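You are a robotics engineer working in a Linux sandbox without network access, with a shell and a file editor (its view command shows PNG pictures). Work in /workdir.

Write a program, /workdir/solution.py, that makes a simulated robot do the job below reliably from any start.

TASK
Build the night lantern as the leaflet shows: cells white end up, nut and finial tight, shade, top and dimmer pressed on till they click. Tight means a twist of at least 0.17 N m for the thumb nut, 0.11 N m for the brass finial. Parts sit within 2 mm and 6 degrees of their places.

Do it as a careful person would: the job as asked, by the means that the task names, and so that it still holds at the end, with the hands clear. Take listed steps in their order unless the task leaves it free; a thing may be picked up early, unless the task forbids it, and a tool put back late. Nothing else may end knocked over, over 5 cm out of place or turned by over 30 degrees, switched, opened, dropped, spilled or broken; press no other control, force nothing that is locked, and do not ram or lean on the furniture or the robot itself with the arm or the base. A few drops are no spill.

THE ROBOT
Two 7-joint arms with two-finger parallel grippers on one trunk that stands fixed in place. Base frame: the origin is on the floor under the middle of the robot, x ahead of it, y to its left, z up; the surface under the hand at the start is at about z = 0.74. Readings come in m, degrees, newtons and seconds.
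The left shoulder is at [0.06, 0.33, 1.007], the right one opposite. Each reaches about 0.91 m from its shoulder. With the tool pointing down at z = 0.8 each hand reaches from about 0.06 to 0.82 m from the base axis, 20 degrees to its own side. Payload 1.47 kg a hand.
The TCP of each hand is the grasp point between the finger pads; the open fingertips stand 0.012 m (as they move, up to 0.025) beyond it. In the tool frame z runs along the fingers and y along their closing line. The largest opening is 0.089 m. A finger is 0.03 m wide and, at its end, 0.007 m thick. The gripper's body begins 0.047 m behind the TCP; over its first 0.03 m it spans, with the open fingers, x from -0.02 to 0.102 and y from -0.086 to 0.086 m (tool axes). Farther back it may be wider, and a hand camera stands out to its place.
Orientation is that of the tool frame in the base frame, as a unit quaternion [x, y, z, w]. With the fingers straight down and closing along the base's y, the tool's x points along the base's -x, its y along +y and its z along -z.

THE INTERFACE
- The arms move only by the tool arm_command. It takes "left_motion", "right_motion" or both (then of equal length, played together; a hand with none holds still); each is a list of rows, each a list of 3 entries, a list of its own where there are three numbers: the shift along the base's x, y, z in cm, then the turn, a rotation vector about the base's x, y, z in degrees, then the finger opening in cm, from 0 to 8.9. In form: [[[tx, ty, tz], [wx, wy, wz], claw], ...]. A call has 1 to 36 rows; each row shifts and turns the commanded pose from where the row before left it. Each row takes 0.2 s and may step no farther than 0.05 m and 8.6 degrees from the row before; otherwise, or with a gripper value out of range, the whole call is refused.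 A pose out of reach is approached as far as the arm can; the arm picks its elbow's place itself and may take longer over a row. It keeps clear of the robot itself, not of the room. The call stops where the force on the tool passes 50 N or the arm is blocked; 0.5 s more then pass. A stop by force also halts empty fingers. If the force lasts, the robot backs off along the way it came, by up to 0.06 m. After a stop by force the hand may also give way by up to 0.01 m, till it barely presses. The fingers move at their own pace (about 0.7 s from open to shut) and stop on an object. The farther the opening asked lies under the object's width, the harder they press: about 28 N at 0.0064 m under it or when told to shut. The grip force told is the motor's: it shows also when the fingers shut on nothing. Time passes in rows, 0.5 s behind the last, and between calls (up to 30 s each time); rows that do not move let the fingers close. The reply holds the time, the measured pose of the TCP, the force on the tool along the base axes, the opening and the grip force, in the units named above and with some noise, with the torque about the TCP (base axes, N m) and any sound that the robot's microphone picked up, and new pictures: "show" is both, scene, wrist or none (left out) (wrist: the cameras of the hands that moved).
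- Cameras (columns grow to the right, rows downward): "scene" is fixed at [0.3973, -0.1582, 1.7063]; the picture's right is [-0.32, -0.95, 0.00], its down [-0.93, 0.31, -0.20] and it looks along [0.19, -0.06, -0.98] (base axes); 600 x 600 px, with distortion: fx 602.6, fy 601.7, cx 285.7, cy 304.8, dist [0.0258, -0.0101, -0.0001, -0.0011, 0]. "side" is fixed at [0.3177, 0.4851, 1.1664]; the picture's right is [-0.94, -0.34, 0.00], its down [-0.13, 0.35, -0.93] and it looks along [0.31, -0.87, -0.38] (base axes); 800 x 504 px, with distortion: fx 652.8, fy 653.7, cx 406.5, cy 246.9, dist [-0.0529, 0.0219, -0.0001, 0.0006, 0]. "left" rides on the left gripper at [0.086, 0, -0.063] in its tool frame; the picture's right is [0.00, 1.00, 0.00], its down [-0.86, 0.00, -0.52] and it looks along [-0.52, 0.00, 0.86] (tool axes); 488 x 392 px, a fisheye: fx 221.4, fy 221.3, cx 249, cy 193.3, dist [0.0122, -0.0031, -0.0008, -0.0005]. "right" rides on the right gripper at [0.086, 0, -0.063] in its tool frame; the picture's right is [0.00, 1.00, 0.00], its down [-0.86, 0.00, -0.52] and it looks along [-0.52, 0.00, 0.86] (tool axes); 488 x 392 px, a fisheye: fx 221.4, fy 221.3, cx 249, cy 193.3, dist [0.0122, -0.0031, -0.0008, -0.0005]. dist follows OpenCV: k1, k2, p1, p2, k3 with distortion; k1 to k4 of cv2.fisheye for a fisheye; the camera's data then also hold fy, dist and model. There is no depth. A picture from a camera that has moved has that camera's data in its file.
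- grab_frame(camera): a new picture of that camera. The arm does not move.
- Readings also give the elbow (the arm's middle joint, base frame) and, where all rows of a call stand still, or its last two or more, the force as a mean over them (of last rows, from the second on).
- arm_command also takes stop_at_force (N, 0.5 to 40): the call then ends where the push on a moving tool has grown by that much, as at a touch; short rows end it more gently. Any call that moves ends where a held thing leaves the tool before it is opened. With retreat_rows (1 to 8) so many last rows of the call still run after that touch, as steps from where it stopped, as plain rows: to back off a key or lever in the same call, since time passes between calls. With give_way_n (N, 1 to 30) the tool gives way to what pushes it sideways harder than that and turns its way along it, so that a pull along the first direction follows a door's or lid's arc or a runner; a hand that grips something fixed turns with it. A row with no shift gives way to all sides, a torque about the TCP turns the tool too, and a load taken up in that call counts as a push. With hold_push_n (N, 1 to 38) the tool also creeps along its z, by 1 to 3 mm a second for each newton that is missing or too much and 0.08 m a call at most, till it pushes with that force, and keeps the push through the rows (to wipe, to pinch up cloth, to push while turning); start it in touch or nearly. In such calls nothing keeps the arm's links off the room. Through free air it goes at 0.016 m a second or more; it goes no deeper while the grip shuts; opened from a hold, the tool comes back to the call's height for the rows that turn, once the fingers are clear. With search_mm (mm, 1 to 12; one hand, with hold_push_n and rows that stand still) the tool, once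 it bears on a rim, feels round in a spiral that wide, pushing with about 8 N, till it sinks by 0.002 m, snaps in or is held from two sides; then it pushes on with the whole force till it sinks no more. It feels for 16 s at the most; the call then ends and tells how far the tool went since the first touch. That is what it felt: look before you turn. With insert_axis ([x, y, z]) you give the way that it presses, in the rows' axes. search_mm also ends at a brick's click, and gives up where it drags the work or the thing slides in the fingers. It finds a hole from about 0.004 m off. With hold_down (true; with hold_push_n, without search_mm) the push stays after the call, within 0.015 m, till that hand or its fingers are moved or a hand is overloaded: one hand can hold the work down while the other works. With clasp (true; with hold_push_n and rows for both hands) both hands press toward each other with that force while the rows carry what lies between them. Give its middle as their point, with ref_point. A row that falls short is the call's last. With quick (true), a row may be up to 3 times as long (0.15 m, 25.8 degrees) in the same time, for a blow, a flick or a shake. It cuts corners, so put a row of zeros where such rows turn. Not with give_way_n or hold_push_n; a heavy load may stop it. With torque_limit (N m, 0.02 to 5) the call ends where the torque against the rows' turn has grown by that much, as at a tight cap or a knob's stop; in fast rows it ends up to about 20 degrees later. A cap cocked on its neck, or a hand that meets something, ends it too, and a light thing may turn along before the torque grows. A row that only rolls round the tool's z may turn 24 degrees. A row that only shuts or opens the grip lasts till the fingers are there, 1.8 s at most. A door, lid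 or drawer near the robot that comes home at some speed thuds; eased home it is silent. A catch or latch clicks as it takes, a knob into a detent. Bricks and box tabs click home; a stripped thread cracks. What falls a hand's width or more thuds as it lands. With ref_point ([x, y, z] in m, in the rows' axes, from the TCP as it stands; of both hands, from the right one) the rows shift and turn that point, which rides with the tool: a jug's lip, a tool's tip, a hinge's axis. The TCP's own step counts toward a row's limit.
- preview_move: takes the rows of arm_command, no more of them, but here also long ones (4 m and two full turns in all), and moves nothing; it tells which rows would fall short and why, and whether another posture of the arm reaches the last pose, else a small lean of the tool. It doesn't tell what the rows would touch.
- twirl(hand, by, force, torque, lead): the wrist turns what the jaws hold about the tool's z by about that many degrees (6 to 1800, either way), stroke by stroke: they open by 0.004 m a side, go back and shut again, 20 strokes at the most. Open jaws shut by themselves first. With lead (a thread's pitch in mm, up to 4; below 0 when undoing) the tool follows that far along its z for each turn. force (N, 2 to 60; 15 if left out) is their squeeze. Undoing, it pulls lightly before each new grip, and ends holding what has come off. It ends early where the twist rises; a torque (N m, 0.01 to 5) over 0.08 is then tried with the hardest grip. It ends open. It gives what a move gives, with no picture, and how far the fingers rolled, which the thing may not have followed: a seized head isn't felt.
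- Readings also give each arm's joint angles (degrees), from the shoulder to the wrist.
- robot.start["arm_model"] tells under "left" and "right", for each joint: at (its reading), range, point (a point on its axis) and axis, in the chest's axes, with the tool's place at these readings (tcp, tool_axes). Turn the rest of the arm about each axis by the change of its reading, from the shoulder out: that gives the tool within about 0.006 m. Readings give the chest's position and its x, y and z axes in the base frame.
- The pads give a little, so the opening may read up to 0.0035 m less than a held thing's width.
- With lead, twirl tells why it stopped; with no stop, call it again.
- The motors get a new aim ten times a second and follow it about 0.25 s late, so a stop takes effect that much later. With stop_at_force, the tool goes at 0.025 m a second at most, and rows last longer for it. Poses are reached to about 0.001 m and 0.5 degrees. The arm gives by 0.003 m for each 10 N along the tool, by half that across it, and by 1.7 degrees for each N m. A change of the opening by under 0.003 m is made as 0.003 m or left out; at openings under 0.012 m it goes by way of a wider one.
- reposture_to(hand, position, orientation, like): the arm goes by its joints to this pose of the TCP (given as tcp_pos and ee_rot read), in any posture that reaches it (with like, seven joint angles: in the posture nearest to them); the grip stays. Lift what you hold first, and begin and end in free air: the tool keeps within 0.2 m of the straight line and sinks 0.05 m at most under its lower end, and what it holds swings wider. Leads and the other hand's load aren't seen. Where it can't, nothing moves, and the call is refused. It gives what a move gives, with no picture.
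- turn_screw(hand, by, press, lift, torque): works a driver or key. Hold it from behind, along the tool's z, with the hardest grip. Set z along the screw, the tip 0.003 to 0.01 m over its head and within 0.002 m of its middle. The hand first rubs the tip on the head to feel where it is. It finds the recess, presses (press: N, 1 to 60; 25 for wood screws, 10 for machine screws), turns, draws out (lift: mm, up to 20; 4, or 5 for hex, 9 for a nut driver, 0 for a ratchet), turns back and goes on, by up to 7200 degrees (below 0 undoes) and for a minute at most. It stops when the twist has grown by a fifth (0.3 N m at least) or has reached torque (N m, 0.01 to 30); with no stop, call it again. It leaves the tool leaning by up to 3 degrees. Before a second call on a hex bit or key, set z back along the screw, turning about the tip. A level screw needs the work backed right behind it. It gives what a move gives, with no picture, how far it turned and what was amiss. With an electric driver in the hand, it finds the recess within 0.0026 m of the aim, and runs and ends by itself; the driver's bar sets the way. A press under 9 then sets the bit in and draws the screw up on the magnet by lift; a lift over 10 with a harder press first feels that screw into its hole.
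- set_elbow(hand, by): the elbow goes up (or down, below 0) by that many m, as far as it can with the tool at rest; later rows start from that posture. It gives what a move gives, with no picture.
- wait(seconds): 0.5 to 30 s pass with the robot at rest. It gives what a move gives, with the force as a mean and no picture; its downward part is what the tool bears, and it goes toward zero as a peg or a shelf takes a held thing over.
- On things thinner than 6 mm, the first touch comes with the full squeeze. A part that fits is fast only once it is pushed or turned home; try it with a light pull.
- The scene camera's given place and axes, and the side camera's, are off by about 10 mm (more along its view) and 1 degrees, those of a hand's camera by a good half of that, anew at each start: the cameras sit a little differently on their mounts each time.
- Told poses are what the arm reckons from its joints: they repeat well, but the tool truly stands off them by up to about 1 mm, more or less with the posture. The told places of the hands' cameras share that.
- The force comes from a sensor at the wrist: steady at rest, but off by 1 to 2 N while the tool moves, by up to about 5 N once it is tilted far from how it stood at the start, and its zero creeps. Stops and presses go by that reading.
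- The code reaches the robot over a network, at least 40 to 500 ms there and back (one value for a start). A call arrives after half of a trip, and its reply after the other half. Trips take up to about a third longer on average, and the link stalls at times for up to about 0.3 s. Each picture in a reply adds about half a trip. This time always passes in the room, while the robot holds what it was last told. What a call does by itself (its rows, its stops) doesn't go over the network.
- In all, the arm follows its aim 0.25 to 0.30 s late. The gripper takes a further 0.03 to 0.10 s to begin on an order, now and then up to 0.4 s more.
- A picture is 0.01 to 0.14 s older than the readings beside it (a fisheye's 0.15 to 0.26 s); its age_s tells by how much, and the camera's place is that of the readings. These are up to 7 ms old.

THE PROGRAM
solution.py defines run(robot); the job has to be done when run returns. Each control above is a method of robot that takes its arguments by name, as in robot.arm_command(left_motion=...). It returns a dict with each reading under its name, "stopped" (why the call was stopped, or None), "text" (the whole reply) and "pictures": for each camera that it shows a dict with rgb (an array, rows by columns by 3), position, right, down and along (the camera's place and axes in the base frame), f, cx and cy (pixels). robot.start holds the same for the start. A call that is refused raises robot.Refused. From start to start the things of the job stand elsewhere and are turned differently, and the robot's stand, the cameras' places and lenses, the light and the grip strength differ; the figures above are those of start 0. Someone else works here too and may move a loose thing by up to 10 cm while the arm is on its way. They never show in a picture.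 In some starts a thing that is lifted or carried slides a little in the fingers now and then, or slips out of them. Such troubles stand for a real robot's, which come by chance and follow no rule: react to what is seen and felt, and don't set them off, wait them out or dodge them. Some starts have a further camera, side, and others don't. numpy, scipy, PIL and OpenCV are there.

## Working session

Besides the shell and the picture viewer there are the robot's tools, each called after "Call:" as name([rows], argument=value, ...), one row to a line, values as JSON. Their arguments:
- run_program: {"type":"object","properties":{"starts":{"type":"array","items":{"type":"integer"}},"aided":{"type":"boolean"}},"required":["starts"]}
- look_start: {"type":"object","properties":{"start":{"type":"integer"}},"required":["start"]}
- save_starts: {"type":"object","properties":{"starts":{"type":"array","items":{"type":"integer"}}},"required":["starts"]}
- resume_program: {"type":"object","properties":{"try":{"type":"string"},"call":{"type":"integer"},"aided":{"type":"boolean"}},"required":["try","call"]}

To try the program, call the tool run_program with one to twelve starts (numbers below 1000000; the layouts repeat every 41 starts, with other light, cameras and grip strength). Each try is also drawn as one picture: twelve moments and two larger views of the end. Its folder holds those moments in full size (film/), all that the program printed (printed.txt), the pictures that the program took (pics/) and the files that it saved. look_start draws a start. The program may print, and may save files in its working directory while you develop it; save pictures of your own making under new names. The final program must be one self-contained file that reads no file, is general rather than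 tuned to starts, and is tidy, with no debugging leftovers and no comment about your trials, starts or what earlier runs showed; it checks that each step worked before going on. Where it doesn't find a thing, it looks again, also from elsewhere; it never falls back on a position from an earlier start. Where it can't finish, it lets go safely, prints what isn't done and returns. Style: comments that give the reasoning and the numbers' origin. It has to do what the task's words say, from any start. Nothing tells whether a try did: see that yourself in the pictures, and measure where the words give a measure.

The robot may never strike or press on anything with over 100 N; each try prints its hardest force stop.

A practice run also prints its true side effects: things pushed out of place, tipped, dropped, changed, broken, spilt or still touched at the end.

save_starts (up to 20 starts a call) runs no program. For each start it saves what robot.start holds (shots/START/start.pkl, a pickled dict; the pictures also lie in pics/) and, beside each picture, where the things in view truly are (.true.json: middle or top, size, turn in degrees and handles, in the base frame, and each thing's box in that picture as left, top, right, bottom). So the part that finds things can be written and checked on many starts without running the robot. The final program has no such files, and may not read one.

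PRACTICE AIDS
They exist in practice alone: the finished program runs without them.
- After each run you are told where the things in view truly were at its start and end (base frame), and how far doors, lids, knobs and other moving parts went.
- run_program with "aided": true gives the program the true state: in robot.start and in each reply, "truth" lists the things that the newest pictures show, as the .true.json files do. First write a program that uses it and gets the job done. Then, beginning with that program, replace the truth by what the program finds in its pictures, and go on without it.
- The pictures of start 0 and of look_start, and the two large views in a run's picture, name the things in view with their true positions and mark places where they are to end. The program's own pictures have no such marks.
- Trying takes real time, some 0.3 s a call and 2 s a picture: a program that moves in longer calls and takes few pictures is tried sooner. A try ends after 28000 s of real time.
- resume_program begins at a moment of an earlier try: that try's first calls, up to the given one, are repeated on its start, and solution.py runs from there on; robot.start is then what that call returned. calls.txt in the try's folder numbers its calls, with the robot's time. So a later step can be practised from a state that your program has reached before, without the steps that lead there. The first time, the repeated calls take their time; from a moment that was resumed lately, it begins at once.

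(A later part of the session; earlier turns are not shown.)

View /workdir/view/a.png

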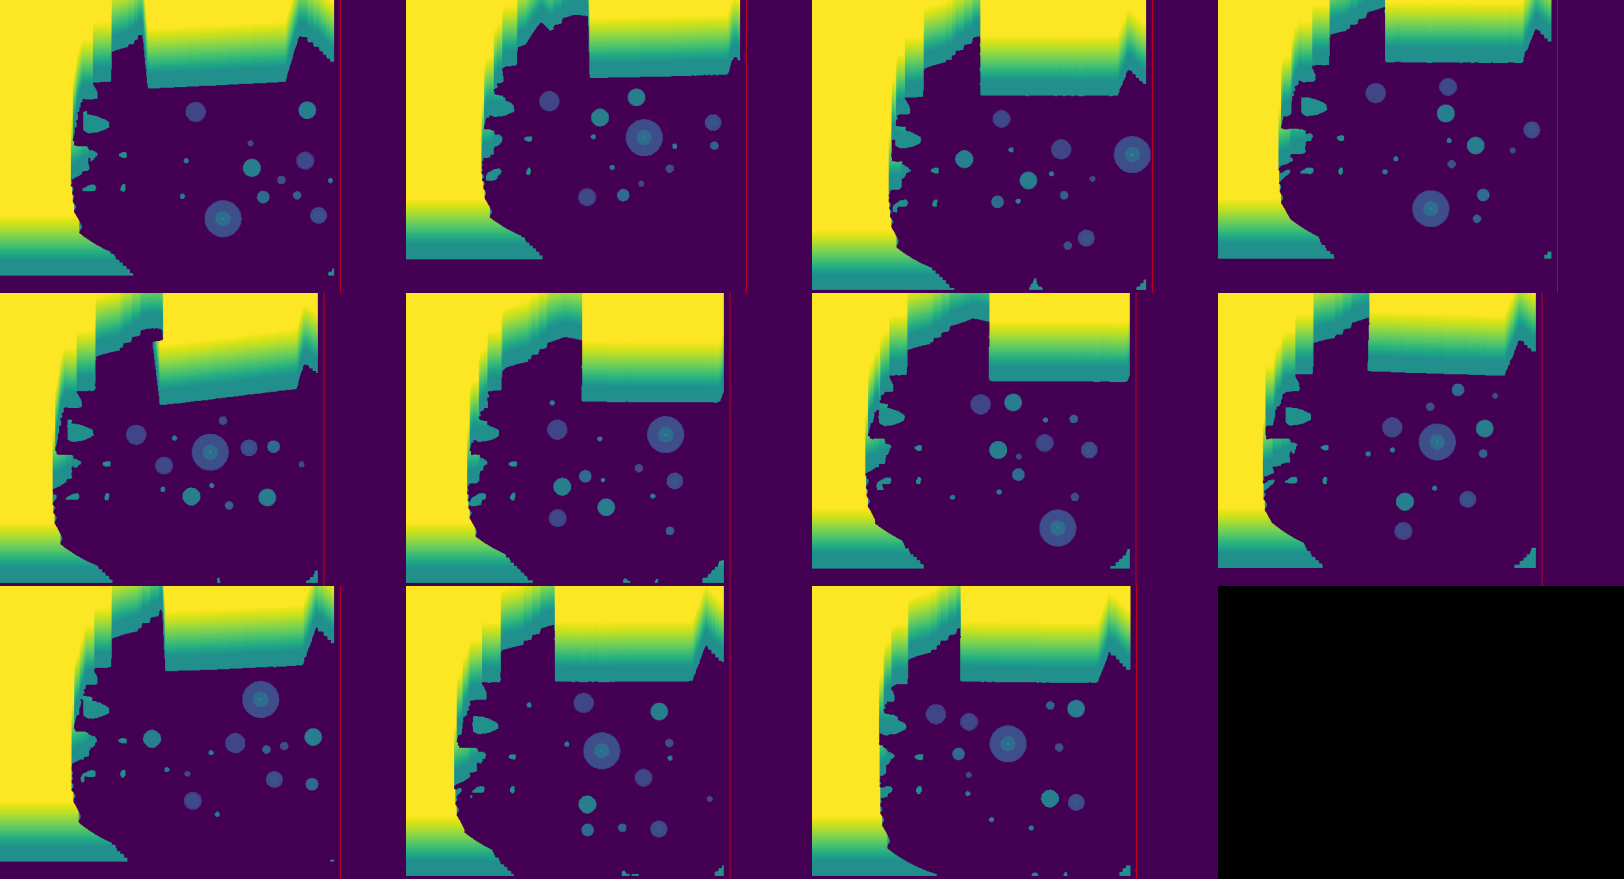

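```bash
cd /workdir; ls; ls src dev; wc -l src/*; cat src/a_head.py src/c_shape.py src/c2_parts.py
```

```text
dev
pics
runs
shots
solution.py
src
start0
view
dev:
armfit.py
base0.py
build.py
common.py
drift.py
geo.json
geo.py
geofit.pkl
geofit.py
kin.py
lib.py
logger.py
mounts.pkl
rings.py
sheet.py
short.sh
showlog.py
side.py
t_ik.py
tagsheet.py
x1.py
x2.py
x3.py
x4.py
x5.py
xhead.py
zoom.py

src:
a_head.py
c2_parts.py
c_shape.py
d_view.py
e_fit.py
f_find.py
g_room.py
h_arm.py
i_motion.py
j_survey.py
   44 src/a_head.py
   25 src/c2_parts.py
  140 src/c_shape.py
  149 src/d_view.py
  160 src/e_fit.py
   63 src/f_find.py
   84 src/g_room.py
  131 src/h_arm.py
  174 src/i_motion.py
   38 src/j_survey.py
 1008 total
from functools import cached_property

import numpy as np
import cv2
from scipy.optimize import linear_sum_assignment
from scipy.spatial.transform import Rotation

MM = 1e-3
UP = np.array([0.0, 0.0, 1.0])
TABLE_Z = 0.74  # told height of the table; the camera fit is tied to it


def unit(v):
    return v / (np.linalg.norm(v, axis=-1, keepdims=True) + 1e-12)


def turn(rotvec):
    """Rotation matrix of a rotation vector in radians."""
    return cv2.Rodrigues(np.asarray(rotvec, float))[0]


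def about_z(degrees):
    return turn(UP * np.radians(degrees))


def rotvec_of(matrix):
    return Rotation.from_matrix(matrix).as_rotvec()


def wrap(degrees, period=360.0):
    return (degrees + period / 2) % period - period / 2


def bearing(v):
    return float(np.degrees(np.arctan2(v[1], v[0])))


def heading(degrees):
    return about_z(degrees)[:, 0]


def angle_between(a, b):
    return float(np.degrees(np.arccos(np.clip(unit(a) @ unit(b), -1, 1))))


class Solid:
    """A body of revolution about an upright axis through `at` (mm).

    `outline` is its half section as (radius, height) in mm, running outward along the
    bottom, up the outside and back over the top. A third entry 0 marks a corner that
    shows no edge. A hollow solid is a hole cut out of the others."""
    CELL = 0.25 * MM  # grid of the inside test

    def __init__(self, outline, at=(0, 0, 0), hollow=False):
        self.outline = outline
        self.points = np.array([p[:2] for p in outline], float) * MM
        self.rings = [q for p, q in zip(outline, self.points) if p[0] > 0 and len(p) == 2]
        self.at = np.array(at, float) * MM
        self.hollow = hollow
        columns, rows = (self.points.max(0) / self.CELL).astype(int) + 8
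        mask = np.zeros((rows + 4, columns), np.uint8)
        corners = np.round((self.points / self.CELL + [0, 4]) * 16).astype(np.int32)
        cv2.fillPoly(mask, [corners], 1, shift=4)
        # Half a millimetre is shaved off, so that a ray that only grazes is not hidden.
        shave = cv2.dilate if hollow else cv2.erode
        self.mask = shave(mask, np.ones((5, 5), np.uint8)) > 0

    def contains(self, points):
        r = np.hypot(points[..., 0] - self.at[0], points[..., 1] - self.at[1])
        column = np.minimum(r / self.CELL + 0.5, self.mask.shape[1] - 1).astype(int)
        row = np.clip((points[..., 2] - self.at[2]) / self.CELL + 4.5, 0, self.mask.shape[0] - 1).astype(int)
        return self.mask[row, column]

    def edges(self, eye, spacing):
        """Points and tangents of the rims and of the outline as seen from `eye`."""
        points, tangents = [], []
        for r, z in self.rings:
            a = np.linspace(0, 2 * np.pi, max(12, int(2 * np.pi * r / spacing)), endpoint=False)
            points.append(np.c_[r * np.cos(a), r * np.sin(a), np.full(len(a), z)])
            tangents.append(np.c_[-np.sin(a), np.cos(a), np.zeros(len(a))])
        eye = eye - self.at
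        for (r0, z0), (r1, z1) in zip(self.points, self.points[1:]):
            if self.hollow or z1 - z0 < 3 * MM or r0 == 0:
                continue
            # The two lines of a cone along which the rays from the eye graze it.
            c = (r0 + (r1 - r0) / (z1 - z0) * (eye[2] - z0)) / (np.hypot(*eye[:2]) + 1e-9)
            if abs(c) > 0.9:
                continue
            count = max(1, int((z1 - z0) / spacing))
            s = (np.arange(count)[:, None] + 0.5) / count
            for a in np.arctan2(eye[1], eye[0]) + np.array([1, -1]) * np.arccos(c):
                low = np.array([r0 * np.cos(a), r0 * np.sin(a), z0])
                high = np.array([r1 * np.cos(a), r1 * np.sin(a), z1])
                points.append(low + s * (high - low))
                tangents.append(np.tile(unit(high - low), (count, 1)))
        if not points:
            return np.zeros((0, 3)), np.zeros((0, 3))
        return np.vstack(points) + self.at, np.vstack(tangents)


class Shape:
    """A part's form: solids with a common origin in the middle of its underside."""

    def __init__(self, *solids):
        self.solids = solids
        self.radius = max(s.points[:, 0].max() + np.hypot(*s.at[:2]) for s in solids)
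        self.height = max(s.points[:, 1].max() + s.at[2] for s in solids)
        self.skin = np.vstack([s.edges(UP, 4 * MM)[0] for s in solids])  # points round its rims

    def joined(self, other, at):
        """This shape with the other one set on it at `at` (m)."""
        return Shape(*self.solids, *(Solid(s.outline, (s.at + at) / MM, s.hollow) for s in other.solids))

    def contains(self, points):
        inside = np.zeros(points.shape[:-1], bool)
        for solid in self.solids:
            inside = inside & ~solid.contains(points) if solid.hollow else inside | solid.contains(points)
        return inside

    def edges(self, eye, spacing):
        found = [s.edges(eye, spacing) for s in self.solids]
        return np.vstack([f[0] for f in found]), np.vstack([f[1] for f in found])


class Thing:
    """A shape at a pose in the base frame."""

    def __init__(self, name, position, rotation=None, shape=None):
        self.name = name
        self.shape = shape or SHAPES[name]
        self.position = np.array(position, float)
        self.rotation = np.eye(3) if rotation is None else np.array(rotation, float)

    @property
    def axis(self):
        return self.rotation[:, 2]

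    @property
    def middle(self):
        return self.position + self.axis * self.shape.height / 2

    @property
    def bound(self):
        return np.hypot(self.shape.radius, self.shape.height / 2)

    @property
    def tilt(self):
        return angle_between(self.axis, UP)

    def copy(self):
        return Thing(self.name, self.position, self.rotation, self.shape)

    def local(self, points):
        return (points - self.position) @ self.rotation

    def placed(self, points):
        return points @ self.rotation.T + self.position

    def move(self, step):
        """Shift by step[:3] and turn about the middle by step[3:]."""
        middle = self.middle
        self.rotation = turn(step[3:]) @ self.rotation
        self.position = middle + step[:3] - self.axis * self.shape.height / 2

    def hides(self, points, eye):
        """Which of the points this thing hides from the eye."""
        ray = unit(eye - points)
        along = np.einsum("ij,ij->i", self.middle - points, ray)
        miss = np.linalg.norm(points + ray * along[:, None] - self.middle, axis=1)
        near = (miss < self.bound) & (along > -self.bound)
        hidden = np.zeros(len(points), bool)
        if near.any():
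            steps = np.arange(-self.bound, self.bound, 1.2 * MM)  # the thinnest wall is 2.4 mm
            t = np.clip(along[near, None] + steps, 0.6 * MM, np.linalg.norm(eye - points[near], axis=1)[:, None])
            walk = self.local(points[near])[:, None] + t[..., None] * (ray[near] @ self.rotation)[:, None]
            hidden[near] = self.shape.contains(walk).any(1)
        return hidden


def gap(a, b):
    """The room between two upright things, seen from above."""
    return float(np.hypot(*(a.middle - b.middle)[:2]) - a.shape.radius - b.shape.radius)



# The kit. Outer sizes are the parts' own; rims, bores and steps were measured from
# pictures at close range and are good to about 0.2 mm.
def tube(inner, outer, height):
    return Shape(Solid([(inner, 0), (outer, 0), (outer, height), (inner, height)]))


PIN = heading(-90) * 44.0  # the dimmer's pin on the foot, mm
SOCKETS = [heading(90 + 120 * k) * 12.1 for k in range(3)]  # one lies opposite the pin
SHAPES = {
    "foot": Shape(Solid([(0, 0), (56, 0), (56, 13), (53, 16), (22.8, 16), (22.8, 34.7), (2.6, 35, 0), (2.6, 87), (0, 87)]),
                  Solid([(0, 15), (2.4, 15, 0), (2.4, 22.5), (0, 22.5)], PIN),
                  *(Solid([(0, 17), (7.75, 17, 0), (7.75, 35.2), (7.75, 36, 0), (0, 36)], at, hollow=True) for at in SOCKETS)),
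    "cell": Shape(Solid([(0, 0), (7.2, 0), (7.2, 38.4), (7.2, 48.9), (2.7, 48.9, 0), (2.7, 50.2), (0, 50.2)])),
    "barrel": tube(23.4, 26.8, 52),
    "dimmer": Shape(Solid([(0, 0), (8.4, 0), (8.4, 14.3), (0, 15)])),
    "collar": tube(27.4, 30, 11.9),
    "plate": Shape(Solid([(3.4, 0), (27, 0), (27, 8.3), (22.4, 8), (22.6, 13.7), (20, 13.6), (19.9, 8.2), (3.4, 8)])),
    "nut": Shape(Solid([(3.6, 0), (7, 0), (7, 6, 0), (12.3, 6), (12.3, 15.8), (3.6, 16)])),
    "filter": tube(15.9, 18.85, 34),
    "shade": Shape(Solid([(23.2, 0), (27, 0), (26.3, 18, 0), (25, 36, 0), (23.6, 52), (20.05, 52)])),
    "top": Shape(Solid([(0, 0), (19.7, 0), (19.7, 6, 0), (25, 6), (25, 14), (15, 17, 0), (2.3, 18.5, 0), (2.3, 26), (0, 26)])),
    "finial": Shape(Solid([(0, 0), (9, 0), (9, 12, 0), (12.5, 15.3), (12.5, 23.9), (8, 28.2), (0, 28.2)])),
}
```

```bash
cd /workdir; cat src/d_view.py src/e_fit.py
```

```text
def tip_reach(opening):
    """How far the fingertips stand beyond the TCP.

    The fingers swing on links; a link of 55 mm gives the told 12 mm when open and 25 mm
    at the most."""
    return np.sqrt(0.055 ** 2 - (opening / 2 - 0.009) ** 2) - 0.030


def finger_boxes(opening):
    """The fingers as boxes (low corner, high corner) in the tool frame."""
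    half, tip = opening / 2, tip_reach(opening)
    one_side = [((-0.015, half, tip - 0.045), (0.015, half + 0.007, tip)),  # pad
                ((-0.015, half, tip - 0.062), (0.015, half + 0.013, tip - 0.008)),  # its back
                ((-0.018, half, -0.075), (0.018, half + 0.030, tip - 0.045))]  # links
    boxes = np.array(one_side)
    mirrored = boxes * [1, -1, 1]
    mirrored[:, :, 1] = mirrored[:, ::-1, 1].copy()
    return np.concatenate([boxes, mirrored])


MAT = np.array([70.0, 90.0, 58.0])  # the mat's red, green and blue where it is well lit
# The parts' colours, as shares of red, green and blue. Grey and black count as white.
TINTS = {"white": (0.35, 0.345, 0.305), "blue": (0.18, 0.24, 0.58), "green": (0.21, 0.57, 0.22), "brass": (0.52, 0.38, 0.10)}


class View:
    """A picture with its camera.

    `mount` is the camera's error as shift and turn in its own axes. All views of one
    camera share the array, so that they follow when it is fitted anew. `hand` is the tool's
    (position, axes, opening) for a camera that rides on a gripper."""

    def __init__(self, picture, mount, hand=None):
        self.picture, self.mount, self.hand = picture, mount, hand
        self.told_position = np.array(picture["position"], float)
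        self.told_axes = np.array([picture["right"], picture["down"], picture["along"]], float).T
        self.fisheye = picture.get("model") == "fisheye"
        self.focal = np.array([picture["f"], picture.get("fy", picture["f"])])
        self.centre = np.array([picture["cx"], picture["cy"]])
        self.dist = np.array(picture.get("dist", np.zeros(5)), float)
        self.rgb = np.asarray(picture["rgb"], np.float32)
        # Edges are taken relative to the brightness round them, so that one in the hand's
        # shadow counts like one in the light; the offset keeps dark grain from counting.
        self.tone = cv2.GaussianBlur(self.rgb, (0, 0), 0.6) + 25

    @property
    def eye(self):
        return self.told_position + self.told_axes @ self.mount[:3]

    @property
    def axes(self):
        return self.told_axes @ turn(self.mount[3:])

    def pixels(self, points):
        c = (points - self.eye) @ self.axes
        k = self.dist
        if self.fisheye:
            r = np.hypot(c[..., 0], c[..., 1]) + 1e-12
            t = np.arctan2(r, c[..., 2])
            bent = t * np.polyval([k[3], k[2], k[1], k[0], 1], t * t)
            flat = c[..., :2] * (bent / r)[..., None]
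        else:
            x, y = (c[..., i] / np.maximum(c[..., 2], 1e-3) for i in (0, 1))
            r2 = np.minimum(x * x + y * y, 1.0)
            radial = np.polyval([k[4], k[1], k[0], 1], r2)
            flat = np.stack([x * radial + 2 * k[2] * x * y + k[3] * (r2 + 2 * x * x),
                             y * radial + k[2] * (r2 + 2 * y * y) + 2 * k[3] * x * y], -1)
        return flat * self.focal + self.centre

    def rays(self, pixels):
        pixels = np.asarray(pixels, float).reshape(-1, 1, 2)
        matrix = np.array([[self.focal[0], 0, self.centre[0]], [0, self.focal[1], self.centre[1]], [0, 0, 1]])
        undistort = cv2.fisheye.undistortPoints if self.fisheye else cv2.undistortPoints
        flat = undistort(pixels, matrix, self.dist).reshape(-1, 2)
        return np.c_[flat, np.ones(len(flat))] @ self.axes.T

    def on_plane(self, pixels, z):
        """Where the rays through the pixels meet the level plane at height z."""
        rays = self.rays(pixels)
        return self.eye + rays * ((z - self.eye[2]) / np.minimum(rays[:, 2], -1e-3))[:, None]

    def in_frame(self, pixels, margin=4):
        rows, columns = self.rgb.shape[:2]
        inside = (pixels > margin).all(-1) & (pixels < [columns - 1 - margin, rows - 1 - margin]).all(-1)
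        if self.fisheye:  # the image circle is as wide as the picture
            inside &= np.linalg.norm(pixels - self.centre, axis=-1) < columns / 2 - 8 - margin
        return inside

    def behind_hand(self, points, margin=1.0 * MM):
        """Which points the camera's own gripper hides."""
        if self.hand is None:
            return np.zeros(len(points), bool)
        position, axes, opening = self.hand
        boxes = np.concatenate([finger_boxes(opening), [((-0.04, -0.06, -0.2), (0.02, 0.06, -0.043))]])
        start = (self.eye - position) @ axes
        ray = ((points - self.eye) @ axes)[:, None] + 1e-12
        a, b = (boxes[:, 0] - margin - start) / ray, (boxes[:, 1] + margin - start) / ray
        enter, leave = np.minimum(a, b).max(-1), np.maximum(a, b).min(-1)
        return ((enter < leave) & (enter < 1) & (leave > 0)).any(1)

    def shows(self, points, things=()):
        """Which points are in the picture and hidden neither by the hand nor by the things."""
        seen = self.in_frame(self.pixels(points)) & ~self.behind_hand(points)
        for thing in things:
            seen[seen] = ~thing.hides(points[seen], self.eye)
        return seen

    def scale_at(self, point):
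        """Metres to a pixel."""
        return np.linalg.norm(point - self.eye) / self.focal[0]

    def sample(self, image, pixels, mode=cv2.INTER_LINEAR):
        grid = pixels.reshape(len(pixels), -1, 2).astype(np.float32)
        values = cv2.remap(image, grid, None, mode, borderMode=cv2.BORDER_REPLICATE)
        return values.reshape(pixels.shape[:-1] + image.shape[2:])

    @cached_property
    def clear(self):
        """The part of the picture that shows the room, not the hand or the lens's rim."""
        rows, columns = self.rgb.shape[:2]
        pixels = np.stack(np.meshgrid(np.arange(1.5, columns, 4), np.arange(1.5, rows, 4)), -1)
        hidden = self.behind_hand(self.eye + self.rays(pixels), margin=3 * MM).reshape(pixels.shape[:2])
        return cv2.resize(np.float32(self.in_frame(pixels) & ~hidden), (columns, rows))

    @cached_property
    def colours(self):
        """The picture with the light's colour and strength taken out, as the mat shows them."""
        rgb = cv2.GaussianBlur(self.rgb, (0, 0), 0.8)
        red, green, blue = cv2.split(rgb)
        mat = rgb[(green > 1.12 * red) & (green > 1.15 * blue) & (green > 15)]
        lit = mat[mat[:, 1] >= np.median(mat[:, 1])] if len(mat) > 100 else MAT[None]
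        return rgb * np.float32(MAT / np.median(lit, axis=0))

    @cached_property
    def mat(self):
        """Where the picture surely shows the mat: within 0.06 rad of its hue, and not too dark to tell."""
        return np.float32((unit(self.colours) @ unit(MAT) > np.cos(0.06)) & (self.colours[..., 1] > 20)) * self.clear

    @cached_property
    def tints(self):
        """For each pixel and tint, how far its colour has gone from the mat's toward that tint (0 to 1)."""
        mat = MAT / MAT.sum()
        away = (self.colours + 10 * mat) / (self.colours.sum(-1, keepdims=True) + 10) - mat  # dark grain counts as mat
        ways = np.array(list(TINTS.values())) - mat
        share = away @ ways.T / (ways ** 2).sum(1)
        return np.float32(np.clip(2 * share - 0.4, 0, 1) * (unit(away) @ unit(ways).T > 0.85))



EDGE_HALF = 0.035  # slope of the tone, per pixel, at which an edge counts half


def saturate(slope):
    return slope / (slope + EDGE_HALF)


def disc_of(radius):
    """The whole-numbered points within a radius."""
    span = np.arange(-round(radius), round(radius) + 1.0)
    points = np.stack(np.meshgrid(span, span), -1).reshape(-1, 2)
    return points[np.linalg.norm(points, axis=1) <= radius + 0.5]


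def robust_step(jacobian, residuals, weights, spreads, scales):
    """Least squares with a prior (`spreads`), heeding ever less what is off by more than the scale."""
    step = np.zeros(len(spreads))
    for scale in scales:
        w = weights / (1 + ((residuals - jacobian @ step) / scale) ** 2) ** 2
        step = np.linalg.solve((jacobian.T * w) @ jacobian + np.diag(np.power(spreads, -2.0)), (jacobian.T * w) @ residuals)
    return step


class Outline:
    """The edges of a thing that a view shows, with their normals in the picture."""

    def __init__(self, view, thing, others=(), spacing=2.5):
        self.view, self.thing = view, thing
        points, tangents = thing.shape.edges(thing.local(view.eye), spacing * view.scale_at(thing.middle))
        seen = view.shows(thing.placed(points), [thing, *others])
        self.local, tangents = points[seen], tangents[seen] @ thing.rotation.T
        self.count = len(self.local)
        self.pixels = view.pixels(self.points)
        self.along = unit(view.pixels(self.points + tangents * 0.1 * MM) - self.pixels)
        self.normals = self.along[:, ::-1] * [1, -1]

    @property
    def points(self):
        return self.thing.placed(self.local)

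    def contrast(self, shifts):
        """Mean edge strength across the outline, less that along it, for shifts in pixels."""
        view = self.view
        at = self.pixels[:, None] + shifts
        total = 0
        for sign, way in ((1, self.normals), (-1, self.along)):
            step = 0.8 * way[:, None]
            ahead, behind = view.sample(view.tone, at + step), view.sample(view.tone, at - step)
            slope = (ahead - behind) / (0.8 * (ahead + behind))
            total = total + sign * saturate(np.linalg.norm(slope, axis=-1))
        return total.mean(0)

    def slide(self, reach):
        """Lay the outline where it fits the picture best, up to `reach` pixels away."""
        shifts = disc_of(reach)
        self.pixels = self.pixels + shifts[np.argmax(self.contrast(shifts))]

    def measure(self, reach):
        """Find the picture's edge next to each point, to a fraction of a pixel."""
        offsets = np.arange(-reach - 1, reach + 1.01, 0.5)
        line = self.pixels[:, None] + offsets[:, None] * self.normals[:, None]
        tone = sum(self.view.sample(self.view.tone, line + s * self.along[:, None], cv2.INTER_CUBIC)
                   for s in (-1.0, 0.0, 1.0)) / 3
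        slope = np.linalg.norm((tone[:, 2:] - tone[:, :-2]) / tone.mean(1, keepdims=True), axis=-1)
        left, mid, right = slope[:, :-2], slope[:, 1:-1], slope[:, 2:]
        offsets = offsets[2:-2]
        merit = saturate(mid) * ((mid >= left) & (mid > right)) * np.exp(-0.5 * (offsets / reach) ** 2)
        rows, best = np.arange(self.count), merit.argmax(1)
        a, b, c = left[rows, best], mid[rows, best], right[rows, best]
        offset = offsets[best] + np.clip(0.25 * (a - c) / np.minimum(a - 2 * b + c, -1e-9), -0.25, 0.25)
        self.found = self.pixels + offset[:, None] * self.normals
        self.weights = saturate(b) ** 2 * (merit[rows, best] > 0)

    def residuals(self):
        return np.einsum("ij,ij->i", self.found - self.view.pixels(self.points), self.normals)

    def slopes(self):
        """Pixels across each edge for a metre that its point moves along x, y and z."""
        moved = self.view.pixels(self.points[:, None] + np.eye(3) * 1e-5) - self.view.pixels(self.points)[:, None]
        return np.einsum("ikj,ij->ik", moved, self.normals) / 1e-5


# What a fit may change: rows of (shift, turn) in the base frame.
ON_TABLE = np.eye(6)[[0, 1]]
ON_TABLE_TURNING = np.eye(6)[[0, 1, 5]]
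IN_SPACE = np.eye(6)[[0, 1, 2]]


def outlines_of(thing, views, others=(), spacing=2.5):
    """The thing's outlines in the views that show enough of it from near enough."""
    near = (v for v in views if np.linalg.norm(v.eye - thing.middle) < 0.42)
    others = [t for t in others if t is not thing]
    return [o for o in (Outline(v, thing, others, spacing) for v in near) if o.count >= 8]


def snap(thing, views, steps, others=()):
    """Move the thing by that one of the small steps (shift, turn) which lays it best on the views' edges."""
    total = np.zeros(len(steps))
    for outline in outlines_of(thing, views, others, spacing=4.0):
        points = outline.points[:, None]
        moved = points + steps[:, :3] + np.cross(steps[:, 3:], points - thing.middle)
        total += outline.count * outline.contrast(outline.view.pixels(moved) - outline.pixels[:, None])
    if total.any():
        thing.move(steps[np.argmax(total)])


def slides(reach):
    """Steps of a millimetre on the level, out to a reach."""
    return disc_of(reach / MM) * MM @ ON_TABLE


def refine(thing, views, freedom=ON_TABLE, others=(), reaches=(2.5, 1.5, 1.5)):
    """Fit the thing's pose to the edges in the views; returns their mean contrast."""
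    outlines = []
    for reach in reaches:
        outlines = outlines_of(thing, views, others)
        if not outlines:
            return 0.0
        for outline in outlines:
            outline.measure(reach)
        slopes = np.vstack([o.slopes() for o in outlines])
        levers = np.vstack([o.points for o in outlines]) - thing.middle
        jacobian = np.c_[slopes, np.cross(levers, slopes)] @ freedom.T
        residuals = np.concatenate([o.residuals() for o in outlines])
        weights = np.concatenate([o.weights for o in outlines])
        spreads = np.abs(freedom) @ ([0.01] * 3 + [0.2] * 3)  # a weak pull holds what the edges leave open
        step = robust_step(jacobian, residuals, weights, spreads, reach * np.array([1.0, 0.7, 0.5, 0.5]))
        thing.move(step @ freedom)
    return float(np.average([o.contrast(np.zeros((1, 2)))[0] for o in outlines], weights=[o.count for o in outlines]))


def calibrate(views, things, slack=0.0):
    """One round of fitting the camera's mount and the things' places on the table together.

    With a slack (m), each outline is first sought that far from where it is expected."""
    size = 6 + 3 * len(things) + 3 * len(views)
    jacobians, outlines = [], []
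    for i, thing in enumerate(things):
        for outline in outlines_of(thing, views, things):
            view = outline.view
            if slack:
                outline.slide(slack / view.scale_at(thing.middle))
            outline.measure(2.0)
            slopes, jacobian = outline.slopes(), np.zeros((outline.count, size))
            jacobian[:, :6] = -np.c_[slopes @ view.told_axes, np.cross(outline.points - view.eye, slopes) @ view.axes]
            jacobian[:, 6 + 3 * i:][:, :3] = np.c_[slopes[:, :2], np.cross(outline.points - thing.middle, slopes)[:, 2]]
            jacobian[:, 6 + 3 * (len(things) + views.index(view)):][:, :3] = -slopes  # the arm's own error there
            jacobians.append(jacobian)
            outlines.append(outline)
    if not outlines:
        return
    spreads = np.r_[[0.01] * 3, [0.003 if slack else 0.01] * 3, [0.01, 0.01, 0.1] * len(things), [0.3 * MM] * 3 * len(views)]
    step = robust_step(np.vstack(jacobians), np.concatenate([o.residuals() for o in outlines]),
                       np.concatenate([o.weights for o in outlines]), spreads, np.geomspace(2 + 2 * slack / MM, 1, 8))
    views[0].mount += step[:6]
    for i, thing in enumerate(things):
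        thing.move(step[6 + 3 * i:][:3] @ ON_TABLE_TURNING)
```

```bash
cd /workdir; cat src/f_find.py src/g_room.py src/h_arm.py
```

```text
LEVELS = (7 * MM, 22 * MM, 44 * MM)
# Each part's tint at these heights.
COATS = {"foot": ["blue"], "cell": ["green", "green", "white"], "barrel": ["blue"] * 3, "dimmer": ["white"],
         "collar": ["brass"], "plate": ["white"], "nut": ["brass"], "filter": ["brass"] * 2, "shade": ["white"] * 3,
         "top": ["white"], "finial": ["brass"] * 2}


class Search:
    """Finds parts that stand on the mat: by colour where they may be, by their edges whether they are."""

    def __init__(self, room, views):
        self.room, self.views = room, views
        self.maps = []  # per level, the mean tint that the views show at each spot
        for level in LEVELS:
            grid, tints, weights = room.grid(TABLE_Z + level), 0, 0.05
            for view in views:
                pixels = view.pixels(grid)
                weight = view.sample(view.clear, pixels) * np.exp(-(np.linalg.norm(grid - view.eye, axis=-1) / 0.4) ** 6)
                tints, weights = tints + view.sample(view.tints, pixels) * weight[..., None], weights + weight[..., None]
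            self.maps.append(np.float32(tints / weights))

    def likeness(self, name):
        """For each spot: how much of the part's tint lies where the part would be, less that round it."""
        shape, cell = SHAPES[name], self.room.CELL
        span = np.arange(-int(shape.radius / cell) - 7, int(shape.radius / cell) + 8) * cell
        x, y = np.meshgrid(span, span)

        def mean(level, tint, mask):
            return cv2.filter2D(self.maps[level][..., list(TINTS).index(tint)], -1, np.float32(mask / mask.sum()))
        inside = [mean(i, tint, shape.contains(np.stack([x, y, np.full_like(x, LEVELS[i])], -1))) for i, tint in enumerate(COATS[name])]
        halo = np.abs(np.hypot(x, y) - shape.radius - 9 * MM) < 4 * MM
        return np.mean(inside, axis=0) - mean(0, COATS[name][0], halo)

    def peaks(self, name, count):
        likeness = self.likeness(name) * (self.room.Y > self.room.wall - 0.02) * (self.room.X[:, None] > self.room.front)
        grid = self.room.grid()
        for _ in range(count):
            best = np.unravel_index(np.argmax(likeness), likeness.shape)
            if likeness[best] < 0.15:
                return
            yield Thing(name, grid[best]), float(likeness[best])
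            likeness[np.linalg.norm(grid - grid[best], axis=-1) < SHAPES[name].radius + 10 * MM] = 0

    def parts(self, names, taken=()):
        """The best match of the named parts to spots that no taken thing stands on; what is not found is left out."""
        spots, found = [], {}
        for name in dict.fromkeys(names):
            for thing, likeness in self.peaks(name, names.count(name) + 5):
                if any(gap(thing, t) < -4 * MM for t in taken) or self.room.free_share(thing) < 0.4:
                    continue
                snap(thing, self.views, slides(5 * MM))
                score = refine(thing, self.views, others=taken) * likeness ** 0.5
                if score < 0.16:  # true parts score 0.18 to 0.4, other things up to 0.14
                    continue
                spot = next((i for i, t in enumerate(spots) if gap(thing, t) < 0), len(spots))
                spots += [thing] * (spot == len(spots))
                found[name, spot] = max(found.get((name, spot), (0, None)), (score, thing), key=lambda f: f[0])
        # Plate and top, nut and finial are alike; each fits its own spot better than the other does.
        scores = np.array([[found.get((name, i), (0,))[0] for i in range(len(spots))] for name in names])
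        pairs = zip(*linear_sum_assignment(scores, maximize=True))
        return [found[names[row], spot][1] for row, spot in pairs if scores[row, spot] > 0]



class Room:
    """What the arms must keep clear of: the wall, and a height map of the table."""
    CELL = 2 * MM
    X = np.arange(0.2, 1.1, CELL)  # covers what either hand can reach
    Y = np.arange(-0.75, 0.5, CELL)

    def __init__(self):
        self.wall = self.front = None  # y of the wall on the right, x of the mat's near edge
        self.clutter = np.zeros((len(self.X), len(self.Y)), np.float32)  # all that is no lantern part
        self.things = []
        self._cached = None, {}

    def grid(self, z=TABLE_Z):
        return np.stack(np.broadcast_arrays(self.X[:, None], self.Y, z), -1)

    def cells(self, points):
        return (np.clip(np.round((points[..., 0] - self.X[0]) / self.CELL), 0, len(self.X) - 1).astype(int),
                np.clip(np.round((points[..., 1] - self.Y[0]) / self.CELL), 0, len(self.Y) - 1).astype(int))

    def chart(self, views, doubt=0.0):
        """Map the wall and the clutter: what no view shows as mat is taken to be in the way."""
        mat, grid = np.zeros(self.clutter.shape, np.uint8), self.grid()
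        for view in views:
            steep = unit(view.eye - grid)[..., 2] > 0.5  # flatter rays magnify the camera's error
            mat |= (view.sample(view.mat, view.pixels(grid)) > 0.5) & steep
        mat = cv2.morphologyEx(mat, cv2.MORPH_OPEN, np.ones((3, 3), np.uint8))
        _, labels, stats, _ = cv2.connectedComponentsWithStats(mat)
        mat = labels == 1 + np.argmax(stats[1:, cv2.CC_STAT_AREA])
        # Things hide bits of the mat's edges, so an edge is where the outermost quarter of it lies.
        right = np.percentile(self.Y[mat.argmax(1)][mat.any(1)], 25)
        self.front = np.percentile(self.X[mat.argmax(0)][mat.any(0)], 25)
        self.wall = right - 0.013 + doubt  # a wooden rim lies between mat and wall
        free = mat | (self.X[:, None] < self.front + 0.01) | (self.Y < right + 0.006)
        # Heights are not measured. The leaflets lean back at 54 degrees up to 0.27 m, and
        # the small things of the other kit are less than 0.07 m tall.
        depth = self.X[:, None] - np.maximum.accumulate(np.where(free, self.X[:, None], 0))
        self.clutter = np.float32(np.clip(1.5 * depth, 0.07, 0.28) * ~free)

    def free_share(self, thing):
        """How much of a ring 10 mm outside the thing is bare mat."""
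        ring = thing.middle + np.array([heading(a) for a in range(0, 360, 15)]) * (thing.shape.radius + 0.01)
        return float((self.clutter[self.cells(ring)] == 0).mean())

    def explain(self, things):
        """Take known things, and the bits of mat that they hide, out of the clutter."""
        self.things = things
        blocked = np.uint8(self.clutter > 0)
        for thing in things:
            blocked[np.linalg.norm((self.grid() - thing.middle)[..., :2], axis=-1) < thing.bound + 0.01] = 0
        self.clutter *= cv2.morphologyEx(blocked, cv2.MORPH_OPEN, np.ones((3, 3), np.uint8))

    def stamp(self, heights, thing):
        """Enter a thing in a height map, solid by solid."""
        for solid in (s for s in thing.shape.solids if not s.hollow):
            for (r0, z0), (r1, z1) in zip(solid.points, solid.points[1:]):
                for s in np.linspace(0, 1, 2 + int(abs(z1 - z0) / (4 * MM))):
                    r, middle = r0 + s * (r1 - r0), thing.placed(solid.at + UP * (z0 + s * (z1 - z0)))
                    tilt = np.radians(thing.tilt)
                    disc = np.zeros_like(heights, np.uint8)
                    centre = (middle[1::-1] - [self.Y[0], self.X[0]]) / self.CELL * 16
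                    size = np.array([max(r * abs(np.cos(tilt)), min(r, 3 * MM)), r]) / self.CELL * 16
                    cv2.ellipse(disc, tuple(centre.astype(int).tolist()), tuple(size.astype(int).tolist()),
                                90 - bearing(thing.axis), 0, 360, 1, -1, shift=4)
                    np.maximum(heights, disc * np.float32(middle[2] + r * np.sin(tilt) - TABLE_Z), out=heights)

    def heights(self, margin, without=()):
        """The height map with everything widened by the margin."""
        things = [t for t in self.things if t not in without]
        state = self.clutter.sum(), [(t.shape, *t.position, *t.axis) for t in things]
        if self._cached[0] != state:
            plain = self.clutter.copy()
            for thing in things:
                self.stamp(plain, thing)
            self._cached = state, {0: plain}
        maps, width = self._cached[1], int(round(margin / self.CELL))
        if width not in maps:
            maps[width] = cv2.dilate(maps[0], cv2.getStructuringElement(cv2.MORPH_ELLIPSE, (2 * width + 1,) * 2))
        return maps[width]

    def headroom(self, points, margin, without=()):
        """How far the lowest of the points stays above what lies under it."""
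        return float((points[:, 2] - TABLE_Z - self.heights(margin, without)[self.cells(points)]).min())


OPEN = 0.089
SHOULDER_X, SHOULDER_Y = 0.06, 0.33


def tool_axes(side, lean=0.0):
    """The tool pointing down with its camera at the bearing `side`; a lean raises the camera."""
    c, s = np.cos(np.radians(lean)), np.sin(np.radians(lean))
    x, z = heading(side) * c + UP * s, heading(side) * s - UP * c
    return np.c_[x, np.cross(z, x), z]


def box_skin(low, high, spacing):
    """Points on the faces of a box."""
    lines = [np.linspace(a, b, 2 + int((b - a) / spacing)) for a, b in zip(low, high)]
    points = np.stack(np.meshgrid(*lines), -1).reshape(-1, 3)
    return points[(np.isclose(points, low) | np.isclose(points, high)).any(1)]


_skins = {}


def hand_skin(opening):
    """Points all over the gripper, in the tool frame."""
    key = round(opening / MM)
    if key not in _skins:
        wide = max(0.055, opening / 2 + 0.042)  # the links: 86 mm as told when open
        body = [((-0.020, -wide, -0.085), (0.020, wide, -0.047)),
                ((-0.044, -0.052, -0.150), (0.040, 0.052, -0.085)),
                ((0.066, -0.018, -0.082), (0.102, 0.018, -0.047)),  # camera
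                ((0.020, -0.008, -0.120), (0.080, 0.008, -0.070))]  # its bracket
        _skins[key] = np.vstack([box_skin(*b, 5 * MM) for b in finger_boxes(opening)] + [box_skin(*b, 9 * MM) for b in body])
    return _skins[key]


class Kinematics:
    """An arm's joints, from the model that the robot tells."""

    def __init__(self, start, hand):
        model, chest = start["arm_model"][hand], np.array(start["chest position"])
        self.inward = 1 if hand == "right" else -1  # along y; the arms mirror each other
        self.at = np.array(model["at"])
        self.range = np.array(model["range"])
        self.points, self.axes = np.array(model["point"]) + chest, unit(np.array(model["axis"]))
        self.tcp, self.tool = np.array(model["tcp"]) + chest, np.array(model["tool_axes"]).T

    def forward(self, joints):
        """The joints' points and axes, and the tool's position and axes."""
        rotation, shift = np.eye(3), np.zeros(3)
        points, axes = np.empty((7, 3)), np.empty((7, 3))
        for i, change in enumerate(np.radians(joints - self.at)):
            points[i], axes[i] = rotation @ self.points[i] + shift, rotation @ self.axes[i]
            step = turn(axes[i] * change)
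            rotation, shift = step @ rotation, step @ (shift - points[i]) + points[i]
        return points, axes, rotation @ self.tcp + shift, rotation @ self.tool

    def swivel(self, points):
        """Degrees that the elbow leans inward, about the line from shoulder to wrist."""
        line, elbow = unit(points[4] - points[0]), points[3] - points[0]
        up = unit(UP - line * line[2])
        return self.inward * np.degrees(np.arctan2(elbow @ np.cross(up, line), elbow @ up))

    def step(self, joints, position, rotation):
        """Jacobian and pose error at these joints."""
        points, axes, tcp, tool = self.forward(joints)
        jacobian = np.vstack([np.cross(axes, tcp - points).T, axes.T])
        return jacobian, np.r_[position - tcp, cv2.Rodrigues(rotation @ tool.T)[0].ravel()], points, axes

    def solve(self, position, rotation, swivel, near):
        """Joints for a pose with the elbow at `swivel`, or None."""
        toward = self.inward * bearing(position - self.points[0])
        # A typical posture for a tool that points down, turned toward the place.
        joints = np.array([toward - 2.2 * swivel, -45, 2.2 * swivel, 90, swivel, 70, 0.0])
        if abs(swivel) < 60:
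            joints[[0, 2]] = toward - np.sign(swivel) * 110, np.sign(swivel) * 110
        _, axes, _, tool = self.forward(joints)
        joints[6] = np.degrees(np.arctan2(np.cross(tool[:, 0], rotation[:, 0]) @ axes[6], tool[:, 0] @ rotation[:, 0]))
        for _ in range(25):
            jacobian, error, points, axes = self.step(joints, position, rotation)
            now = self.swivel(points)
            error = np.r_[error, np.radians(swivel - now)]
            if np.abs(error).max() < 1e-4:
                break
            row = np.zeros(7)
            for i in range(4):  # only the first four joints move elbow and wrist
                moved = points.copy()
                moved[i + 1:] += np.cross(axes[i], points[i + 1:] - points[i]) * 1e-4
                row[i] = np.radians(self.swivel(moved) - now) / 1e-4
            jacobian = np.vstack([jacobian, row])
            change = np.linalg.solve(jacobian.T @ jacobian + 1e-5 * np.eye(7), jacobian.T @ error)
            joints = joints + np.degrees(change) * min(1, 0.5 / np.abs(change).max())
        else:
            return None
        # The shoulder gives the same elbow in two ways.
        both = [wrap(joints), wrap(joints * [1, -1, 1, 1, 1, 1, 1] + [180, 0, 180, 0, 0, 0, 0])]
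        both = [q for q in both if self.within(q)]
        return min(both, key=lambda q: np.abs(q - near)[:3].sum()) if both else None

    def within(self, joints, margin=10):
        # The elbow is straight at 21 degrees, and within 12 of that it hardly moves the hand;
        # folded beyond 162 the robot refuses the pose.
        return bool((joints > self.range[:, 0] + margin).all() and (joints < self.range[:, 1] - margin).all()
                    and 33 < joints[3] < 162)

    def follow(self, joints, position, rotation, count=8):
        """The postures along a straight move: the arm takes the least turn of its joints."""
        _, _, start, tool = self.forward(joints)
        swing, path = rotvec_of(rotation @ tool.T), []
        for s in np.linspace(0, 1, count + 1)[1:]:
            for _ in range(3):
                jacobian, error, _, _ = self.step(joints, start + s * (position - start), turn(s * swing) @ tool)
                joints = joints + np.degrees(jacobian.T @ np.linalg.solve(jacobian @ jacobian.T + 1e-4 * np.eye(6), error))
            path.append(joints)
        return path

    def balls(self, joints):
        """Centres and radii of balls that cover the links, as pictures of the arm show them.

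        The elbow's housing ends 0.135 m outward of its joint, the wrist's 0.125 m."""
        points, axes, tcp, tool = self.forward(joints)
        shoulder, elbow, wrist = points[0], points[3], points[4]
        out4, out6 = -self.inward * axes[3], -self.inward * axes[5]
        along = axes[4] * np.sign(axes[4] @ (wrist - elbow))
        flange = tcp - tool[:, 2] * 0.17
        chains = [(0.060, [shoulder, points[2]]),
                  (0.050, [elbow - 0.04 * out4, elbow + 0.09 * out4, wrist - 0.22 * along, wrist - 0.15 * along]),
                  (0.036, [wrist - 0.15 * along, wrist - 0.08 * along + 0.085 * out6, wrist + 0.09 * out6]),
                  (0.046, [wrist + 0.075 * out6, wrist - 0.01 * out6, tcp - tool[:, 2] * 0.255, flange])]
        centres = [np.vstack([np.linspace(a, b, 4) for a, b in zip(c, c[1:])]) for _, c in chains]
        return np.vstack(centres), np.concatenate([np.full(len(c), r) for c, (r, _) in zip(centres, chains)])
```

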